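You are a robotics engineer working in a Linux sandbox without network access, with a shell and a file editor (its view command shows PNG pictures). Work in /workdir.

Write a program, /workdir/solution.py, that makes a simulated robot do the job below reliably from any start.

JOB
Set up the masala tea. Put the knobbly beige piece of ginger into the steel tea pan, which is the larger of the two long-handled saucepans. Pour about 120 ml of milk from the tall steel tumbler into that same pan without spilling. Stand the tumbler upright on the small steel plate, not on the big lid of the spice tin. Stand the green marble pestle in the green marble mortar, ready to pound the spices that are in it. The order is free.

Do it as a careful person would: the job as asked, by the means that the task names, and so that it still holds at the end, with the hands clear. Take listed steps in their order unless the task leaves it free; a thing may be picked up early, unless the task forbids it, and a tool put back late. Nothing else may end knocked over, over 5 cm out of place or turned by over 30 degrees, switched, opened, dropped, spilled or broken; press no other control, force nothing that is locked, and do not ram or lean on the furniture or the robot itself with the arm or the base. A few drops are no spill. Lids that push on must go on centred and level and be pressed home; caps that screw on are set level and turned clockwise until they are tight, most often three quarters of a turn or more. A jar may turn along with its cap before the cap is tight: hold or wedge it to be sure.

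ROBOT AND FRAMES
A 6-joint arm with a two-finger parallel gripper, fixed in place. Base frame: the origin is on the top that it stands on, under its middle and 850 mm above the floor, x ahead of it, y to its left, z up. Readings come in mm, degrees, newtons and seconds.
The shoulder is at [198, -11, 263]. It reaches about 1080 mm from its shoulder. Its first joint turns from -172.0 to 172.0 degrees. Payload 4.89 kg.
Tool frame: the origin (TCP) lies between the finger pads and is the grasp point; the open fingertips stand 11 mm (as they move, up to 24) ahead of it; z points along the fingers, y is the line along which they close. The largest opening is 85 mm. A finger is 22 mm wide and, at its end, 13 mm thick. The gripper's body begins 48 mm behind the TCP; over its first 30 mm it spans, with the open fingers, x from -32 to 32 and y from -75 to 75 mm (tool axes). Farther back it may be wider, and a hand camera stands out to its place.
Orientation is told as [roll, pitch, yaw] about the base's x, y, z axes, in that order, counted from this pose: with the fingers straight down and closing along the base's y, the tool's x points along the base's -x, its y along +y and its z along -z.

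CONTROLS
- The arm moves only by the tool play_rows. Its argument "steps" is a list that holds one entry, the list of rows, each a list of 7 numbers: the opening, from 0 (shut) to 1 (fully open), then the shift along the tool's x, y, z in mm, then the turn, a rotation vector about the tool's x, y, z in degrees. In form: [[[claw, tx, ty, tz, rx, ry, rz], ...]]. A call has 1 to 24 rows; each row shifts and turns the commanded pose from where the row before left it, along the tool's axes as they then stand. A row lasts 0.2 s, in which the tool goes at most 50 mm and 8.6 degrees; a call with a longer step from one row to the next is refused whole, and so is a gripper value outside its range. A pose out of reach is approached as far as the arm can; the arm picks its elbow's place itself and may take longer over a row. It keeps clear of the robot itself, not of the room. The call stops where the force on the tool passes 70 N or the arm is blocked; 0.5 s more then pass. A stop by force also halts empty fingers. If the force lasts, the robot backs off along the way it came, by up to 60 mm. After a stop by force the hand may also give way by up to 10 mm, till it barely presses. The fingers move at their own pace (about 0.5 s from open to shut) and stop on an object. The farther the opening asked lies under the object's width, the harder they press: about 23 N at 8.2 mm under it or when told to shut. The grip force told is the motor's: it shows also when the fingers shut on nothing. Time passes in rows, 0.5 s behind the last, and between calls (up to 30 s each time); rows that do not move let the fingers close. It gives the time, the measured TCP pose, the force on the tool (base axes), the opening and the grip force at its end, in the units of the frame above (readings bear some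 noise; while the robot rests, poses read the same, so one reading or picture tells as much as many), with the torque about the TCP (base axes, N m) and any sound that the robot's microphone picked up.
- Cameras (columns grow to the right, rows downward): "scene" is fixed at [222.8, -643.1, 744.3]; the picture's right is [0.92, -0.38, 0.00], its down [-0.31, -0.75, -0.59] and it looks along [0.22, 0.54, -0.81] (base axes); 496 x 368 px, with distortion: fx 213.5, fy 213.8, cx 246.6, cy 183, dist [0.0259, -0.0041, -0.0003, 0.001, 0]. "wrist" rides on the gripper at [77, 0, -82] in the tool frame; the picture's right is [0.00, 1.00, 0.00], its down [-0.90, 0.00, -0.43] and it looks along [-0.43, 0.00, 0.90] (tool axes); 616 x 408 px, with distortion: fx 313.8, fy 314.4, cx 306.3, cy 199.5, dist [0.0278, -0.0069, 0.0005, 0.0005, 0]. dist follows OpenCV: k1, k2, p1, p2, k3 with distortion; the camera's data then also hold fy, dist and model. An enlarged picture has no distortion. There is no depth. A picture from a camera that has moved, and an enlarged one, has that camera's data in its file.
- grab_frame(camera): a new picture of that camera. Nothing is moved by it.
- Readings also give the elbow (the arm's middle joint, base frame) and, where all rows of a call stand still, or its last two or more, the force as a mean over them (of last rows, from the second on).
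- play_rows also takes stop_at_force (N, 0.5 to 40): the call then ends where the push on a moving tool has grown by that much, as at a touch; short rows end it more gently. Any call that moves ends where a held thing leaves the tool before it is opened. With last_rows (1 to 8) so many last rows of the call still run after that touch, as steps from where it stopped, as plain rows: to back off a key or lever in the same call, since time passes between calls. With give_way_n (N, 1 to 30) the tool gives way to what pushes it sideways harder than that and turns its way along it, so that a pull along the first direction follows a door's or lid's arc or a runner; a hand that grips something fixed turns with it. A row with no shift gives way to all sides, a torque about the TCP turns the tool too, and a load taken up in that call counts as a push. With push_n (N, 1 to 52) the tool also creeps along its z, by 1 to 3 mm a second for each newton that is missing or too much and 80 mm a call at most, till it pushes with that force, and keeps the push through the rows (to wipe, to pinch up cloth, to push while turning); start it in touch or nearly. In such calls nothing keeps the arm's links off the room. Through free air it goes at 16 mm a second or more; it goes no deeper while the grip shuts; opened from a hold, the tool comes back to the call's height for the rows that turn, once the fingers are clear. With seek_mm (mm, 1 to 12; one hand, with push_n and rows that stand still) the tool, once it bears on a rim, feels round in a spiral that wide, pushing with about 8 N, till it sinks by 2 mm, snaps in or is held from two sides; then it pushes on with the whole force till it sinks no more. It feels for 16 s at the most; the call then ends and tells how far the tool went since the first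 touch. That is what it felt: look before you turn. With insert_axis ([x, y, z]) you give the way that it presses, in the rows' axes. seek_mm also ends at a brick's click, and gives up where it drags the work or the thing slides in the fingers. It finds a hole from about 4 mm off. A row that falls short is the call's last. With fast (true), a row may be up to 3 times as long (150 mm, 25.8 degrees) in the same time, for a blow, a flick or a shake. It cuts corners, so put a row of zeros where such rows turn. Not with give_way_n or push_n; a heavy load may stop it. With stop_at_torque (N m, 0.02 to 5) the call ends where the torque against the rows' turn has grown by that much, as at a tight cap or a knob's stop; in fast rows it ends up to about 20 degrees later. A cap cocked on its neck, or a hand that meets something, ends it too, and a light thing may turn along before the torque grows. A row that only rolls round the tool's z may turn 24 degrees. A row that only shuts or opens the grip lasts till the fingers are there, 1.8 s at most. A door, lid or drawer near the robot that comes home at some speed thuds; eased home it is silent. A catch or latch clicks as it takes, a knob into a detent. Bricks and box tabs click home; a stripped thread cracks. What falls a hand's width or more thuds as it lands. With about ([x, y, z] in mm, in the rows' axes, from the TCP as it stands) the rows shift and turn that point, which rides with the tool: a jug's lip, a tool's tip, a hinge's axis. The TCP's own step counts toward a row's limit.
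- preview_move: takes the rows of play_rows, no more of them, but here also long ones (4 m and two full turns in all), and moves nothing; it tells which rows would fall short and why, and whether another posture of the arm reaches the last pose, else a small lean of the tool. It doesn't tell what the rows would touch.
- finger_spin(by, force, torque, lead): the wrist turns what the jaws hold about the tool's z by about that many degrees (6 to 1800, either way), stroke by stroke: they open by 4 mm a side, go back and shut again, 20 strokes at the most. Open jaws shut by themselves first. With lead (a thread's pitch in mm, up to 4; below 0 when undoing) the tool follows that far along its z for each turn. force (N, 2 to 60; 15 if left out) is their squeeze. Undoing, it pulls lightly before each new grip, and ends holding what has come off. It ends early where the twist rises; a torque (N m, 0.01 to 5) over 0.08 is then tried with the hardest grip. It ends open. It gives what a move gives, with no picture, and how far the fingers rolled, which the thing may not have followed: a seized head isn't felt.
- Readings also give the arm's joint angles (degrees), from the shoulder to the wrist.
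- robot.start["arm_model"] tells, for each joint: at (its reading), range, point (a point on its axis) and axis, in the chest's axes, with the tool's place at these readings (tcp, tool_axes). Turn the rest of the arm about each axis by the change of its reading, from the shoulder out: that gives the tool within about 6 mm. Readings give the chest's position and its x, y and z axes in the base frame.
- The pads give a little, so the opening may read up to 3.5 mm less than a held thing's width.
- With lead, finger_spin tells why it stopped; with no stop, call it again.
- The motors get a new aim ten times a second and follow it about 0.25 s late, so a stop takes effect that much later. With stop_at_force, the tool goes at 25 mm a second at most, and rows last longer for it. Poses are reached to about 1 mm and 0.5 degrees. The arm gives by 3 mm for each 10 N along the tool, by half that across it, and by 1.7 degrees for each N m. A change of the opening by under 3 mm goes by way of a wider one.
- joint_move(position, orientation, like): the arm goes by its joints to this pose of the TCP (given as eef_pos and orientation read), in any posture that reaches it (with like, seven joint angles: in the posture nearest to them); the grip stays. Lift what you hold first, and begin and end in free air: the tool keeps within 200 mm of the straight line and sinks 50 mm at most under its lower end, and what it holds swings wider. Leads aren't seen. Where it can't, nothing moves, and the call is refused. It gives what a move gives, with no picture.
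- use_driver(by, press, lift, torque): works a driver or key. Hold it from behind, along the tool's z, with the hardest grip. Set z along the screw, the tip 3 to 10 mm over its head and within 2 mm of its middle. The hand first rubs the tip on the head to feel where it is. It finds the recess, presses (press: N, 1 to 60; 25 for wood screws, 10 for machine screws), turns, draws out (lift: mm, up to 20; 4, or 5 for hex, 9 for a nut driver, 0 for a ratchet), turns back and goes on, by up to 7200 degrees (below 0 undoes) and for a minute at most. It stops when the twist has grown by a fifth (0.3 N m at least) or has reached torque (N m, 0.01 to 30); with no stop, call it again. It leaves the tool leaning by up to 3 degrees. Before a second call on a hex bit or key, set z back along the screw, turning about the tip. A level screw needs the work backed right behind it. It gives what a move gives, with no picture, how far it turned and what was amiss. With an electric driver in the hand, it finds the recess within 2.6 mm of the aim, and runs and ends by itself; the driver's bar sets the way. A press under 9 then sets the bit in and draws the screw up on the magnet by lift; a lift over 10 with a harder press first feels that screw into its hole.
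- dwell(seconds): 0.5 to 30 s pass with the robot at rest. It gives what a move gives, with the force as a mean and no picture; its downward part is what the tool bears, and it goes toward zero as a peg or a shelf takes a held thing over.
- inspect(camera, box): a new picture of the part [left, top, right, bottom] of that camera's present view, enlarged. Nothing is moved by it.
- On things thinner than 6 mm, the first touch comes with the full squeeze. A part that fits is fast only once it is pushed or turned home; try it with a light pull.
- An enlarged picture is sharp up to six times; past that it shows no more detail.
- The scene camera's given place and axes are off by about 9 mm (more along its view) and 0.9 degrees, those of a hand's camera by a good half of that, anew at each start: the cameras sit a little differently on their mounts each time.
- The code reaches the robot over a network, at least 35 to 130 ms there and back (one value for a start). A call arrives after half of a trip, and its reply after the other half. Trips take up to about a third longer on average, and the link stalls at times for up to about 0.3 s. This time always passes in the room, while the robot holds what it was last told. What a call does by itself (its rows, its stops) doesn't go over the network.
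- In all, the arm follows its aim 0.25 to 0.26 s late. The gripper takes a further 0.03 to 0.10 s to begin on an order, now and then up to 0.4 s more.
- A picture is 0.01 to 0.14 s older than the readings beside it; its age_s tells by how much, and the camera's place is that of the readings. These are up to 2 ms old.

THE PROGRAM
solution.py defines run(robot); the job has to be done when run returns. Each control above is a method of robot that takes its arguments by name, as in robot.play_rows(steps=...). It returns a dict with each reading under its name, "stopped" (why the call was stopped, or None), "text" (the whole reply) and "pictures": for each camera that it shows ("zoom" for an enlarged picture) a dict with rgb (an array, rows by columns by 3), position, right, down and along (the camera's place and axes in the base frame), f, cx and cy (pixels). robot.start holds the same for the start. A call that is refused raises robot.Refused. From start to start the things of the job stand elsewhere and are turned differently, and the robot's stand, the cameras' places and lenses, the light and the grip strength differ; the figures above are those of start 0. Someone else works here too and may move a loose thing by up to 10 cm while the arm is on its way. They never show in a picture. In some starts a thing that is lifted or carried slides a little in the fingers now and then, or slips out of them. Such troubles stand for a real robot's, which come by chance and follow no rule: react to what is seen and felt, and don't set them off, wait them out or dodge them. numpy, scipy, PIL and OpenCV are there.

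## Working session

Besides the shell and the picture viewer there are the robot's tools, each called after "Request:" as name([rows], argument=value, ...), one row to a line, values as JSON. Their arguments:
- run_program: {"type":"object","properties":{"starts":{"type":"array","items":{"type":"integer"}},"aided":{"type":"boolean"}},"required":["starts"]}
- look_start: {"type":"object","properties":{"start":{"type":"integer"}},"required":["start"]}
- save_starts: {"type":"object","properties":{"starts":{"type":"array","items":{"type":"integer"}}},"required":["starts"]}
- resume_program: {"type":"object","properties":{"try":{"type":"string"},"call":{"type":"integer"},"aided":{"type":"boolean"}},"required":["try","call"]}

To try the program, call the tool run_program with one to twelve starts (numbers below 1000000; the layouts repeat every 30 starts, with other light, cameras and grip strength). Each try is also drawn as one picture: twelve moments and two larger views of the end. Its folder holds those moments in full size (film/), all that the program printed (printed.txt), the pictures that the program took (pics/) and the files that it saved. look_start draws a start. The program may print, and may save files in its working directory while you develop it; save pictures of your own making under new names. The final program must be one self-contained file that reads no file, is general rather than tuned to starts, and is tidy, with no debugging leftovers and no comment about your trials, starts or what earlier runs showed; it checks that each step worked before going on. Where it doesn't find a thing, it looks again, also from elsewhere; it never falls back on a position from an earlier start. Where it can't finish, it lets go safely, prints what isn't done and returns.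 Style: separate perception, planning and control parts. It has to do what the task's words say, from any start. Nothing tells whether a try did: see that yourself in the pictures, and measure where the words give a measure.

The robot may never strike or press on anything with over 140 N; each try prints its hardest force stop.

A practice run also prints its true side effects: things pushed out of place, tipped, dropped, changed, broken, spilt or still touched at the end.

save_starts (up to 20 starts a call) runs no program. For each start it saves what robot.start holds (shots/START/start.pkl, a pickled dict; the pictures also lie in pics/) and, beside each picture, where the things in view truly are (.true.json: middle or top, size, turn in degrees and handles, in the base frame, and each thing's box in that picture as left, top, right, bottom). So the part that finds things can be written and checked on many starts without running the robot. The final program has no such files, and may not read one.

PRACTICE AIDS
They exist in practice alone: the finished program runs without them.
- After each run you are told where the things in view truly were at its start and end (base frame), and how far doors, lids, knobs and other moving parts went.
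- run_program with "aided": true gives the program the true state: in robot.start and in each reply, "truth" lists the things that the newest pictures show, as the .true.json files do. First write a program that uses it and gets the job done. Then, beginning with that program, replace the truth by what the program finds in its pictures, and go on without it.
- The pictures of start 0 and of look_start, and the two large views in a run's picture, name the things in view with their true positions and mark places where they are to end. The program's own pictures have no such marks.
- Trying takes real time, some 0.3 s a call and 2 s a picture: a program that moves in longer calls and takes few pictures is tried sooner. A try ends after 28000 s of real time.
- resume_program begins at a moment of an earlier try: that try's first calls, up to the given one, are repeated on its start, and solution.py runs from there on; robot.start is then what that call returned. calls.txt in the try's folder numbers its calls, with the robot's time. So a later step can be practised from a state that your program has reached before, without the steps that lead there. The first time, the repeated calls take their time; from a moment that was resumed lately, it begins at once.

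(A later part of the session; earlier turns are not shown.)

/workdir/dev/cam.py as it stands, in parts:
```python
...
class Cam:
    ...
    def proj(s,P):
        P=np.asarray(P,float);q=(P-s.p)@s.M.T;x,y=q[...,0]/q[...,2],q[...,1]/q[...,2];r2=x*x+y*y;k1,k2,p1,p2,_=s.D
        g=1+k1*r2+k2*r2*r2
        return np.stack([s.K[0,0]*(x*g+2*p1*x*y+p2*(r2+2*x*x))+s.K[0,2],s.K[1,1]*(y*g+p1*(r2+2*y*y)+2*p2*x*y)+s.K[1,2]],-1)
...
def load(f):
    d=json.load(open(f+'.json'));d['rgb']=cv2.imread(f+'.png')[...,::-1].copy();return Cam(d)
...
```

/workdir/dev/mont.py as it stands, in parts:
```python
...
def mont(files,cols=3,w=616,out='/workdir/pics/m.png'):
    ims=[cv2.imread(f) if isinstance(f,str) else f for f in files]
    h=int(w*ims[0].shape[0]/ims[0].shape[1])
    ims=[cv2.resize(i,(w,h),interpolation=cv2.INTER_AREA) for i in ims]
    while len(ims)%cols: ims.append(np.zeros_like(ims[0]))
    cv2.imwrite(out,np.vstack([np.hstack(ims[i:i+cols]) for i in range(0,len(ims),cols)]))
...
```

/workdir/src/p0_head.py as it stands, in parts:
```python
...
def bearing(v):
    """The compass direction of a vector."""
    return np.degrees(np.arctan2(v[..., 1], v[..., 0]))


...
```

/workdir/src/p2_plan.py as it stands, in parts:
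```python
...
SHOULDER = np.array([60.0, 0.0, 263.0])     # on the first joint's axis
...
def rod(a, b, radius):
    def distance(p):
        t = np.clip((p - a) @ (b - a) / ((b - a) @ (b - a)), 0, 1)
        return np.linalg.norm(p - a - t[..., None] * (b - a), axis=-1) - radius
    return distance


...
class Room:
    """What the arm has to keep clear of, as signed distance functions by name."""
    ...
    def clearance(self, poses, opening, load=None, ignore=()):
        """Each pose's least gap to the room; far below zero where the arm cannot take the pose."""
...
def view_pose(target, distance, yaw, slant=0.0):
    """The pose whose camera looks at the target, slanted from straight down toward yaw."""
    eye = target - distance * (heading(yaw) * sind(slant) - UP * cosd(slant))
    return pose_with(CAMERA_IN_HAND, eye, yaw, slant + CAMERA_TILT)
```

Request:
run_program(starts=[31,34,35,37,40,42,45,51,56,57], aided=true)

```text
start 31: the program ran to its end; ended at 45 s after 31 calls; force stops 0; side effects: none; picture: runs/011_start31/film.png
truly, at the start (base frame, mm): ginger piece middle [616.0, -776.0, 7.0], turned -55.0 degrees; steel tea pan middle [772.0, -461.0, 176.0], turned 135.0 degrees; tall steel tumbler middle [374.0, -341.0, 53.0], turned -118.0 degrees; small steel plate middle [417.0, -154.0, 7.0], turned -178.0 degrees; marble pestle middle [364.0, -536.0, 15.0], turned 163.0 degrees; marble mortar middle [475.0, -442.0, 27.0], turned -31.0 degrees
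truly, at the end (base frame, mm): ginger piece middle [616.0, -776.0, 7.0], turned -55.0 degrees; steel tea pan middle [772.0, -461.0, 176.0], turned 135.0 degrees; tall steel tumbler middle [374.0, -341.0, 53.0], turned -118.0 degrees; small steel plate middle [417.0, -154.0, 7.0], turned -178.0 degrees; marble pestle middle [364.0, -536.0, 15.0], turned 163.0 degrees; marble mortar middle [475.0, -442.0, 27.0], turned -31.0 degrees; left burner knob middle [692.0, -628.0, 56.0], turned to 0.0 degrees (shut 0.0, open 165.0); left pan support middle [830.0, -514.0, 103.0], turned -47.0 degrees; gas stove middle [922.0, -626.0, 56.0], turned -47.0 degrees; right pan support middle [1015.0, -711.0, 103.0], turned -47.0 degrees
truly, parts that move: left burner knob turns from 0 (shut) to 165 (open) degrees: 0 at the start, 0 to 0 on the way, 0 at the end; right burner knob turns from 0 (shut) to 165 (open) degrees: 0 at the start, 0 to 0 on the way, 0 at the end

start 34: the program ran to its end; ended at 47 s after 31 calls; force stops 0; side effects: none; picture: runs/011_start34/film.png
truly, at the start (base frame, mm): ginger piece middle [598.0, -48.0, 7.0], turned 108.0 degrees; steel tea pan middle [872.0, 220.0, 176.0], turned 180.0 degrees; tall steel tumbler middle [366.0, 12.0, 53.0], turned -38.0 degrees; small steel plate middle [260.0, 202.0, 7.0], turned 100.0 degrees; marble pestle middle [760.0, 35.0, 15.0], turned -44.0 degrees; marble mortar middle [725.0, -111.0, 27.0], turned -83.0 degrees
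truly, at the end (base frame, mm): ginger piece middle [598.0, -48.0, 7.0], turned 108.0 degrees; steel tea pan middle [872.0, 220.0, 176.0], turned 180.0 degrees; tall steel tumbler middle [366.0, 12.0, 53.0], turned -38.0 degrees; small steel plate middle [260.0, 202.0, 7.0], turned 100.0 degrees; marble pestle middle [760.0, 35.0, 15.0], turned -44.0 degrees; marble mortar middle [725.0, -111.0, 27.0], turned -83.0 degrees; clove middle [713.0, -105.0, 19.0], turned 49.0 degrees; clove middle [705.0, -116.0, 20.0], turned -9.0 degrees; clove middle [721.0, -100.0, 19.0], turned 74.0 degrees; cardamom pod middle [728.0, -95.0, 20.0], turned 119.0 degrees; cardamom pod middle [734.0, -109.0, 20.0], turned -134.0 degrees; clove middle [730.0, -123.0, 19.0], turned 91.0 degrees; rice grain middle [666.0, 109.0, 1.0], turned -144.0 degrees; peppercorn middle [548.0, 138.0, 6.0], turned -98.0 degrees; small steel cup middle [535.0, 145.0, 15.0], turned 0.0 degrees; peppercorn middle [530.0, 139.0, 6.0], turned 109.0 degrees
truly, parts that move: left burner knob turns from 0 (shut) to 165 (open) degrees: 0 at the start, 0 to 0 on the way, 0 at the end

start 35: the program ran to its end; ended at 44 s after 31 calls; force stops 0; side effects: none; picture: runs/011_start35/film.png
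truly, at the start (base frame, mm): ginger piece middle [680.0, -769.0, 7.0], turned 54.0 degrees; steel tea pan middle [772.0, -461.0, 176.0], turned 135.0 degrees; tall steel tumbler middle [180.0, -290.0, 53.0], turned -136.0 degrees; small steel plate middle [409.0, -185.0, 7.0], turned 135.0 degrees; marble pestle middle [441.0, -576.0, 15.0], turned 154.0 degrees; marble mortar middle [516.0, -458.0, 27.0], turned 40.0 degrees
truly, at the end (base frame, mm): ginger piece middle [680.0, -769.0, 7.0], turned 54.0 degrees; steel tea pan middle [772.0, -461.0, 176.0], turned 135.0 degrees; tall steel tumbler middle [180.0, -290.0, 53.0], turned -136.0 degrees; small steel plate middle [409.0, -185.0, 7.0], turned 135.0 degrees; marble pestle middle [441.0, -576.0, 15.0], turned 154.0 degrees; marble mortar middle [516.0, -458.0, 27.0], turned 40.0 degrees; left burner knob middle [692.0, -628.0, 56.0], turned to 0.0 degrees (shut 0.0, open 165.0); left pan support middle [830.0, -514.0, 103.0], turned -47.0 degrees; right burner knob middle [877.0, -824.0, 56.0], turned to 0.0 degrees (shut 0.0, open 165.0); gas stove middle [922.0, -626.0, 56.0], turned -47.0 degrees; right pan support middle [1015.0, -711.0, 103.0], turned -47.0 degrees
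truly, parts that move: left burner knob turns from 0 (shut) to 165 (open) degrees: 0 at the start, 0 to 0 on the way, 0 at the end; right burner knob turns from 0 (shut) to 165 (open) degrees: 0 at the start, 0 to 0 on the way, 0 at the end

start 37: the program ran to its end; ended at 44 s after 31 calls; force stops 0; side effects: none; picture: runs/011_start37/film.png
truly, at the start (base frame, mm): ginger piece middle [463.0, -644.0, 7.0], turned 80.0 degrees; steel tea pan middle [772.0, -461.0, 176.0], turned 135.0 degrees; tall steel tumbler middle [366.0, -345.0, 53.0], turned -179.0 degrees; small steel plate middle [306.0, -118.0, 7.0], turned 178.0 degrees; marble pestle middle [562.0, -513.0, 15.0], turned -89.0 degrees; marble mortar middle [497.0, -493.0, 27.0], turned -45.0 degrees
truly, at the end (base frame, mm): ginger piece middle [463.0, -644.0, 7.0], turned 80.0 degrees; tall steel tumbler middle [366.0, -345.0, 53.0], turned -179.0 degrees; small steel plate middle [306.0, -118.0, 7.0], turned 178.0 degrees; marble pestle middle [562.0, -513.0, 15.0], turned -89.0 degrees; marble mortar middle [497.0, -493.0, 27.0], turned -45.0 degrees; clove middle [485.0, -509.0, 20.0], turned 30.0 degrees; clove middle [484.0, -495.0, 19.0], turned 87.0 degrees; clove middle [509.0, -499.0, 19.0], turned 129.0 degrees; clove middle [487.0, -487.0, 19.0], turned 112.0 degrees; cardamom pod middle [503.0, -485.0, 20.0], turned -95.0 degrees; cardamom pod middle [489.0, -478.0, 20.0], turned 157.0 degrees; left burner knob middle [692.0, -628.0, 56.0], turned to 0.0 degrees (shut 0.0, open 165.0); small steel cup middle [481.0, -276.0, 15.0], turned -45.0 degrees
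truly, parts that move: left burner knob turns from 0 (shut) to 165 (open) degrees: 0 at the start, 0 to 0 on the way, 0 at the end

start 40: the program ran to its end; ended at 44 s after 31 calls; force stops 0; side effects: none; picture: runs/011_start40/film.png
truly, at the start (base frame, mm): ginger piece middle [850.0, -45.0, 7.0], turned -152.0 degrees; steel tea pan middle [872.0, 220.0, 176.0], turned 180.0 degrees; tall steel tumbler middle [344.0, -70.0, 53.0], turned 113.0 degrees; small steel plate middle [239.0, 234.0, 7.0], turned 107.0 degrees; marble pestle middle [760.0, 35.0, 15.0], turned -44.0 degrees; marble mortar middle [640.0, -7.0, 27.0], turned -171.0 degrees
truly, at the end (base frame, mm): ginger piece middle [850.0, -45.0, 7.0], turned -152.0 degrees; steel tea pan middle [872.0, 220.0, 176.0], turned 180.0 degrees; tall steel tumbler middle [344.0, -70.0, 53.0], turned 113.0 degrees; small steel plate middle [239.0, 234.0, 7.0], turned 107.0 degrees; marble pestle middle [760.0, 35.0, 15.0], turned -44.0 degrees; marble mortar middle [640.0, -7.0, 27.0], turned -171.0 degrees; left burner knob middle [933.0, 45.0, 56.0], turned to 0.0 degrees (shut 0.0, open 165.0); peel crumb middle [789.0, 176.0, 1.0], turned -15.0 degrees; left pan support middle [951.0, 223.0, 103.0], turned -2.0 degrees; gas stove middle [1094.0, 209.0, 56.0], turned -2.0 degrees; right burner knob middle [1203.0, 37.0, 56.0], turned to 0.0 degrees (shut 0.0, open 165.0); small steel cup middle [535.0, 145.0, 15.0], turned 0.0 degrees
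truly, parts that move: left burner knob turns from 0 (shut) to 165 (open) degrees: 0 at the start, 0 to 0 on the way, 0 at the end; right burner knob turns from 0 (shut) to 165 (open) degrees: 0 at the start, 0 to 0 on the way, 0 at the end

start 42: the program ran to its end; ended at 44 s after 31 calls; force stops 0; side effects: none; picture: runs/011_start42/film.png
truly, at the start (base frame, mm): ginger piece middle [1056.0, -35.0, 7.0], turned -60.0 degrees; steel tea pan middle [872.0, 220.0, 176.0], turned 180.0 degrees; tall steel tumbler middle [354.0, 35.0, 53.0], turned 106.0 degrees; small steel plate middle [342.0, 174.0, 7.0], turned -14.0 degrees; marble pestle middle [740.0, -129.0, 15.0], turned 22.0 degrees; marble mortar middle [682.0, 6.0, 27.0], turned 143.0 degrees
truly, at the end (base frame, mm): ginger piece middle [1056.0, -35.0, 7.0], turned -60.0 degrees; steel tea pan middle [872.0, 220.0, 176.0], turned 180.0 degrees; tall steel tumbler middle [354.0, 35.0, 53.0], turned 106.0 degrees; small steel plate middle [342.0, 174.0, 7.0], turned -14.0 degrees; marble pestle middle [740.0, -129.0, 15.0], turned 22.0 degrees; marble mortar middle [682.0, 6.0, 27.0], turned 143.0 degrees; left burner knob middle [933.0, 45.0, 56.0], turned to 0.0 degrees (shut 0.0, open 165.0); right burner knob middle [1203.0, 37.0, 56.0], turned to 0.0 degrees (shut 0.0, open 165.0); gas stove middle [1094.0, 209.0, 56.0], turned -2.0 degrees; right pan support middle [1221.0, 215.0, 103.0], turned -2.0 degrees
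truly, parts that move: left burner knob turns from 0 (shut) to 165 (open) degrees: 0 at the start, 0 to 0 on the way, 0 at the end; right burner knob turns from 0 (shut) to 165 (open) degrees: 0 at the start, 0 to 0 on the way, 0 at the end

start 45: the program ran to its end; ended at 46 s after 31 calls; force stops 0; side effects: none; picture: runs/011_start45/film.png
truly, at the start (base frame, mm): ginger piece middle [387.0, -547.0, 7.0], turned 108.0 degrees; steel tea pan middle [772.0, -461.0, 176.0], turned 135.0 degrees; tall steel tumbler middle [220.0, -337.0, 53.0], turned 40.0 degrees; small steel plate middle [349.0, -165.0, 7.0], turned 121.0 degrees; marble pestle middle [523.0, -357.0, 15.0], turned 74.0 degrees; marble mortar middle [480.0, -610.0, 27.0], turned 156.0 degrees
truly, at the end (base frame, mm): ginger piece middle [387.0, -547.0, 7.0], turned 108.0 degrees; steel tea pan middle [772.0, -461.0, 176.0], turned 135.0 degrees; small steel plate middle [349.0, -165.0, 7.0], turned 121.0 degrees; marble pestle middle [523.0, -357.0, 15.0], turned 74.0 degrees; marble mortar middle [480.0, -610.0, 27.0], turned 156.0 degrees; clove middle [467.0, -609.0, 19.0], turned -30.0 degrees; clove middle [486.0, -590.0, 20.0], turned -129.0 degrees; cardamom pod middle [478.0, -619.0, 20.0], turned 106.0 degrees; clove middle [492.0, -603.0, 19.0], turned -72.0 degrees; clove middle [492.0, -612.0, 19.0], turned -46.0 degrees; cardamom pod middle [493.0, -621.0, 20.0], turned -1.0 degrees; rice grain middle [548.0, -393.0, 1.0], turned 171.0 degrees; small steel cup middle [481.0, -276.0, 15.0], turned -45.0 degrees; left pan support middle [830.0, -514.0, 103.0], turned -47.0 degrees
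truly, parts that move: left burner knob turns from 0 (shut) to 165 (open) degrees: 0 at the start, 0 to 0 on the way, 0 at the end; right burner knob turns from 0 (shut) to 165 (open) degrees: 0 at the start, 0 to 0 on the way, 0 at the end

start 51: the program ran to its end; ended at 43 s after 31 calls; force stops 0; side effects: tea pan tipped; tea pan was pushed out of place; tea pan is still touched; picture: runs/011_start51/film.png
truly, at the start (base frame, mm): ginger piece middle [604.0, -386.0, 7.0], turned -98.0 degrees; steel tea pan middle [737.0, -425.0, 176.0], turned 135.0 degrees; tall steel tumbler middle [270.0, -289.0, 53.0], turned 37.0 degrees; small steel plate middle [351.0, -148.0, 7.0], turned -171.0 degrees; marble pestle middle [527.0, -478.0, 15.0], turned -89.0 degrees; marble mortar middle [345.0, -424.0, 27.0], turned -167.0 degrees
truly, at the end (base frame, mm): ginger piece middle [604.0, -386.0, 7.0], turned -98.0 degrees; steel tea pan middle [669.0, -399.0, 107.0], turned -162.0 degrees; tall steel tumbler middle [270.0, -289.0, 53.0], turned 37.0 degrees; small steel plate middle [351.0, -148.0, 7.0], turned -171.0 degrees; marble pestle middle [527.0, -478.0, 15.0], turned -89.0 degrees; marble mortar middle [345.0, -424.0, 27.0], turned -167.0 degrees; peel crumb middle [647.0, -398.0, 1.0], turned -60.0 degrees; peel crumb middle [578.0, -414.0, 0.0], turned 0.0 degrees; left pan support middle [795.0, -479.0, 103.0], turned -47.0 degrees; rice grain middle [513.0, -358.0, 1.0], turned 171.0 degrees; left burner knob middle [657.0, -593.0, 56.0], turned to 0.0 degrees (shut 0.0, open 165.0); small steel cup middle [446.0, -240.0, 15.0], turned -45.0 degrees; gas stove middle [886.0, -591.0, 56.0], turned -47.0 degrees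; cloves cup middle [569.0, -50.0, 23.0], turned -45.0 degrees; cardamom cup middle [505.0, -33.0, 23.0], turned -45.0 degrees; fennel cup middle [616.0, -3.0, 23.0], turned -45.0 degrees
truly, parts that move: left burner knob turns from 0 (shut) to 165 (open) degrees: 0 at the start, 0 to 0 on the way, 0 at the end; right burner knob turns from 0 (shut) to 165 (open) degrees: 0 at the start, 0 to 0 on the way, 0 at the end

start 56: the program ran to its end; ended at 49 s after 31 calls; force stops 0; side effects: none; picture: runs/011_start56/film.png
truly, at the start (base frame, mm): ginger piece middle [909.0, -93.0, 7.0], turned -31.0 degrees; steel tea pan middle [872.0, 220.0, 176.0], turned 180.0 degrees; tall steel tumbler middle [348.0, -101.0, 53.0], turned 180.0 degrees; small steel plate middle [222.0, 234.0, 7.0], turned -86.0 degrees; marble pestle middle [791.0, -122.0, 15.0], turned 31.0 degrees; marble mortar middle [657.0, -95.0, 27.0], turned -23.0 degrees
truly, at the end (base frame, mm): ginger piece middle [909.0, -93.0, 7.0], turned -31.0 degrees; steel tea pan middle [872.0, 220.0, 176.0], turned 180.0 degrees; tall steel tumbler middle [348.0, -101.0, 53.0], turned 180.0 degrees; small steel plate middle [222.0, 234.0, 7.0], turned -86.0 degrees; marble pestle middle [791.0, -122.0, 15.0], turned 31.0 degrees; marble mortar middle [657.0, -95.0, 27.0], turned -23.0 degrees; left burner knob middle [933.0, 45.0, 56.0], turned to 0.0 degrees (shut 0.0, open 165.0); left pan support middle [951.0, 223.0, 103.0], turned -2.0 degrees; right burner knob middle [1203.0, 37.0, 56.0], turned to 0.0 degrees (shut 0.0, open 165.0); gas stove middle [1094.0, 209.0, 56.0], turned -2.0 degrees; right pan support middle [1221.0, 215.0, 103.0], turned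 -2.0 degrees
truly, parts that move: left burner knob turns from 0 (shut) to 165 (open) degrees: 0 at the start, 0 to 0 on the way, 0 at the end; right burner knob turns from 0 (shut) to 165 (open) degrees: 0 at the start, 0 to 0 on the way, 0 at the end

start 57: the program ran to its end; ended at 45 s after 31 calls; force stops 0; side effects: none; picture: runs/011_start57/film.png
truly, at the start (base frame, mm): ginger piece middle [387.0, -413.0, 7.0], turned 98.0 degrees; steel tea pan middle [737.0, -426.0, 176.0], turned 135.0 degrees; tall steel tumbler middle [283.0, -255.0, 53.0], turned -69.0 degrees; small steel plate middle [359.0, -105.0, 7.0], turned -124.0 degrees; marble pestle middle [522.0, -417.0, 15.0], turned -159.0 degrees; marble mortar middle [385.0, -536.0, 27.0], turned -72.0 degrees; small steel cup middle [445.0, -240.0, 15.0], turned -45.0 degrees
truly, at the end (base frame, mm): ginger piece middle [387.0, -413.0, 7.0], turned 98.0 degrees; steel tea pan middle [737.0, -426.0, 176.0], turned 135.0 degrees; tall steel tumbler middle [283.0, -255.0, 53.0], turned -69.0 degrees; marble pestle middle [522.0, -417.0, 15.0], turned -159.0 degrees; marble mortar middle [385.0, -536.0, 27.0], turned -72.0 degrees; cardamom pod middle [385.0, -519.0, 20.0], turned 130.0 degrees; clove middle [379.0, -526.0, 19.0], turned 85.0 degrees; cardamom pod middle [394.0, -532.0, 20.0], turned -123.0 degrees; clove middle [372.0, -532.0, 19.0], turned 60.0 degrees; clove middle [393.0, -546.0, 19.0], turned 102.0 degrees; rice grain middle [513.0, -358.0, 1.0], turned 171.0 degrees; peppercorn middle [450.0, -255.0, 6.0], turned -143.0 degrees; peppercorn middle [437.0, -250.0, 6.0], turned 155.0 degrees; small steel cup middle [445.0, -240.0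, 15.0], turned -45.0 degrees; peppercorn middle [448.0, -244.0, 6.0], turned -45.0 degrees; peppercorn middle [442.0, -242.0, 6.0], turned 29.0 degrees
truly, parts that move: left burner knob turns from 0 (shut) to 165 (open) degrees: 0 at the start, 0 to 0 on the way, 0 at the end
```

```bash
cd /workdir && cat > dev/data.py <<'E'
import pickle,glob,numpy as np,sys
sys.path.insert(0,'/workdir/dev')
def logs():
    for f in sorted(glob.glob('/workdir/runs/011_*/**/log.pkl',recursive=True)):
        yield int(f.split('start')[1].split('/')[0]),*pickle.load(open(f,'rb'))
def src(*parts):
    g={}
    exec(compile(''.join(open(glob.glob('/workdir/src/p%d_*.py'%p)[0]).read() for p in parts),'sol','exec'),g);return g
E
python3 - <<'E'
import sys;sys.path.insert(0,'/workdir/dev')
from data import *;from mont import mont
globals().update(src(0,2))
ims=[]
for n,st,log in logs():
    if n==40: print([x for x in log[-1][2] if 'stove' in x['name']])
    if n==51:
        r=Room();r.solids={'h':rod(np.array([739,-427,205.]),np.array([629,-317,217.]),12)}
        c=np.array([604,-386,7.]);p=view_pose(c,250,bearing(c-SHOULDER)+180,0);print('gap of the ginger view pose to the handle',r.clearance(p[None],85))
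    if n in(34,37,42,45): ims+=[d['rgb'][...,::-1] for t,d,_ in log[4:]]
    print(n,len(log),end='; ')
mont(ims,6,310)
E
```

```text
31 10; 34 10; 35 10; 37 10; [{'name': 'gas stove', 'centre': [1094.0, 209.0, 56.0], 'size': [598.0, 330.0, 112.0], 'yaw': -2.0, 'tilt': 0, 'foot_top_z': [0.0, 112.0]}]
40 10; 42 10; 45 10; gap of the ginger view pose to the handle [0.8259768]
51 10; 56 10; 57 10; 
```

View /workdir/pics/m.png

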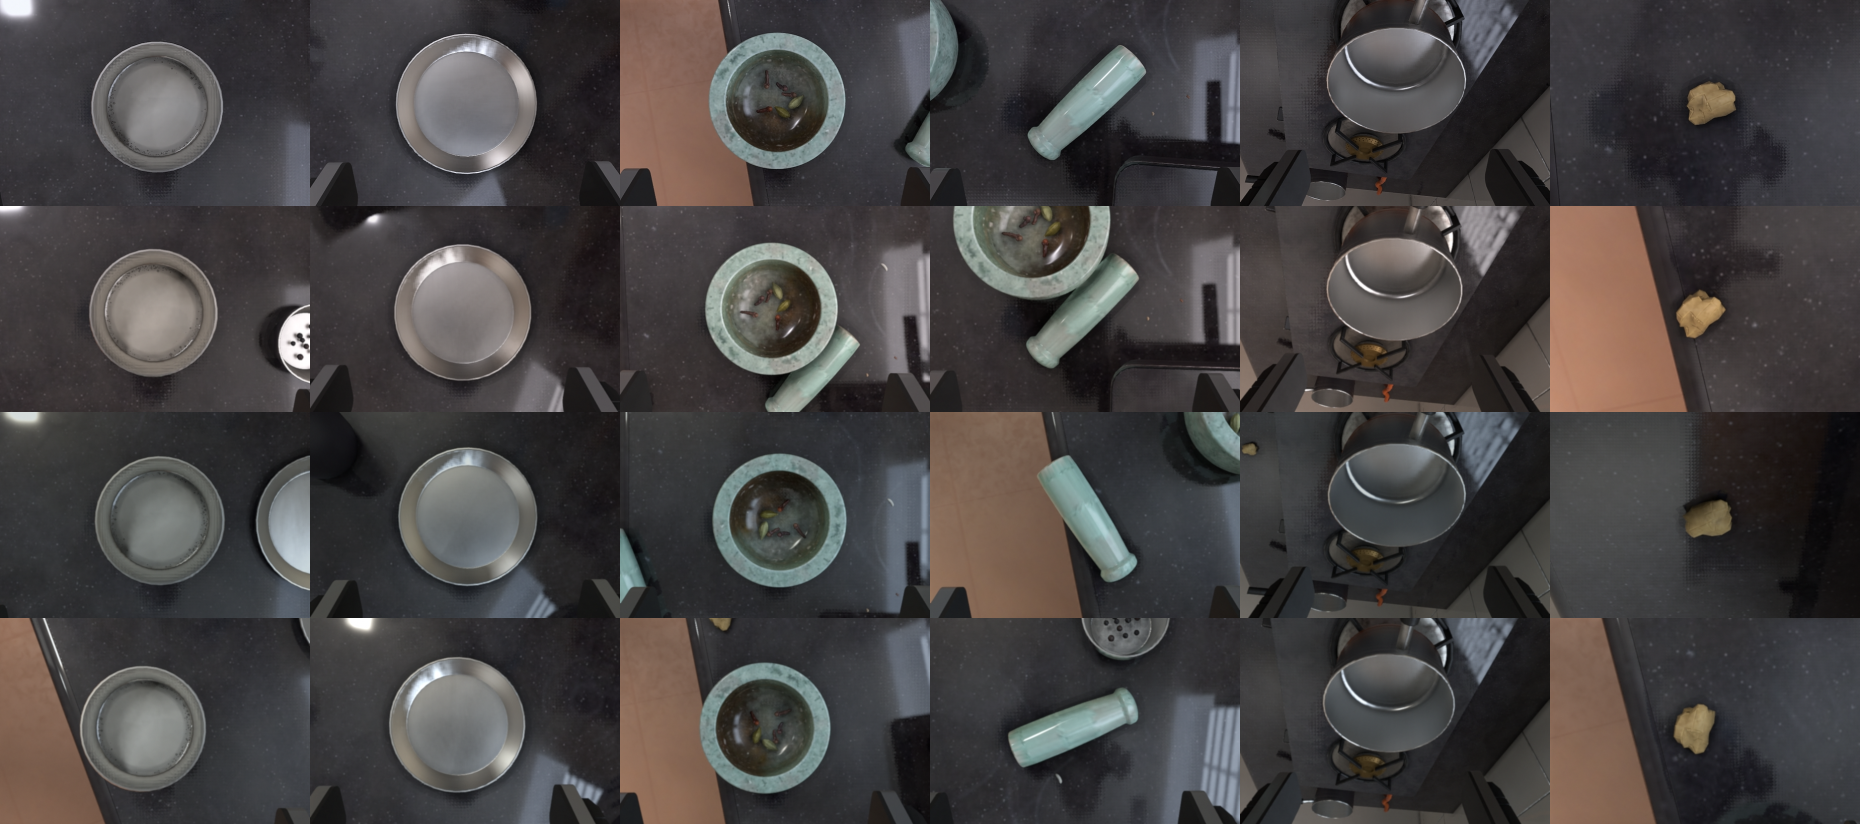

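```bash
cd /workdir && python3 - <<'E'
import sys;sys.path.insert(0,'/workdir/dev')
from data import *;from cam import *
np.set_printoptions(precision=2,suppress=True,linewidth=200)
def col(d,P,r=2):
    c=Cam(d);out=[]
    for p in np.atleast_2d(P):
        u,v=c.proj(p).round().astype(int)
        if r<=u<c.rgb.shape[1]-r and r<=v<c.rgb.shape[0]-r: out.append(c.rgb[v-r:v+r+1,u-r:u+r+1].reshape(-1,3))
    if not out: return np.zeros(3)
    L=np.log(np.median(np.vstack(out),0)+6);return np.array([L.mean(),L[0]-L[1],L[1]-L[2]])
for n,st,log in logs():
    T={x['name']:np.array(x['centre']) for x in st['truth']};a=np.radians(0 if T['steel tea pan'][1]>0 else -45);u=np.array([np.cos(a),np.sin(a),0]);v=np.array([-u[1],u[0],0])
    L=np.log(log[3][1]['rgb'].reshape(-1,3)+6.);med=np.array([np.median(L.mean(1)),np.median(L[:,0]-L[:,1]),np.median(L[:,1]-L[:,2])])
    t=np.linspace(0,6.28,30);ring=T['marble mortar']*[1,1,0]+np.c_[44*np.cos(t),44*np.sin(t),54+0*t]
    print(n,'med',med,'gin',col(log[9][1],T['ginger piece'],8)-med,'pes',col(log[7][1],T['marble pestle'],8)-med,'mor',col(log[3][1],ring,1)-med,'floor',col(log[3][1],600*u-230*v)-med,'brass',col(log[2][1],1221*u+215*v+[0,0,110],6)-med,'scene mor',col(st['pictures']['scene'],ring,0))
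E
```

```text
31 med [ 4.16  0.07 -0.02] gin [0.6  0.1  0.36] pes [ 0.87 -0.21  0.05] mor [ 0.95 -0.16  0.04] floor [0.7  0.21 0.2 ] brass [-4.16 -0.07  0.02] scene mor [ 4.75 -0.11  0.05]
34 med [ 4.2   0.07 -0.05] gin [0.55 0.1  0.37] pes [ 0.94 -0.21  0.05] mor [ 0.91 -0.19  0.05] floor [0.62 0.2  0.2 ] brass [-0.21  0.16  0.55] scene mor [ 5.02 -0.07  0.03]
35 med [ 3.99  0.04 -0.02] gin [0.68 0.14 0.4 ] pes [ 1.16 -0.2   0.06] mor [ 1.01 -0.17  0.05] floor [0.84 0.2  0.18] brass [-3.99 -0.04  0.02] scene mor [ 4.74 -0.1  -0.  ]
37 med [4.24 0.1  0.  ] gin [0.74 0.11 0.36] pes [ 0.84 -0.22  0.07] mor [ 0.98 -0.15  0.05] floor [0.77 0.2  0.17] brass [-4.24 -0.1   0.  ] scene mor [ 4.53 -0.04  0.1 ]
40 med [ 4.08  0.05 -0.04] gin [0.19 0.15 0.41] pes [ 0.92 -0.18  0.08] mor [ 0.29 -0.11  0.13] floor [0.68 0.22 0.21] brass [-0.24  0.19  0.52] scene mor [4.69 0.02 0.07]
42 med [ 4.15  0.01 -0.03] gin [0.39 0.11 0.36] pes [ 0.97 -0.21  0.04] mor [ 0.93 -0.18  0.03] floor [0.58 0.22 0.2 ] brass [-0.43  0.17  0.52] scene mor [ 4.69 -0.08  0.05]
45 med [ 4.23  0.02 -0.03] gin [0.64 0.09 0.34] pes [ 0.91 -0.22  0.05] mor [ 0.55 -0.12  0.03] floor [0.66 0.22 0.21] brass [-4.23 -0.02  0.03] scene mor [ 4.13 -0.12  0.15]
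51 med [ 4.15  0.03 -0.03] gin [0.43 0.11 0.35] pes [ 0.96 -0.22  0.04] mor [ 0.22 -0.2   0.08] floor [0.72 0.21 0.21] brass [-4.15 -0.03  0.03] scene mor [ 4.74 -0.08 -0.04]
56 med [ 4.27  0.09 -0.03] gin [0.19 0.12 0.39] pes [ 0.75 -0.24  0.04] mor [ 0.58 -0.19  0.05] floor [0.67 0.18 0.2 ] brass [-0.29  0.14  0.46] scene mor [ 4.58 -0.09  0.09]
57 med [ 4.38  0.08 -0.01] gin [0.6  0.09 0.34] pes [ 0.88 -0.22  0.05] mor [ 0.91 -0.17  0.04] floor [0.7  0.19 0.18] brass [-4.38 -0.08  0.01] scene mor [ 5.08 -0.09  0.03]
```

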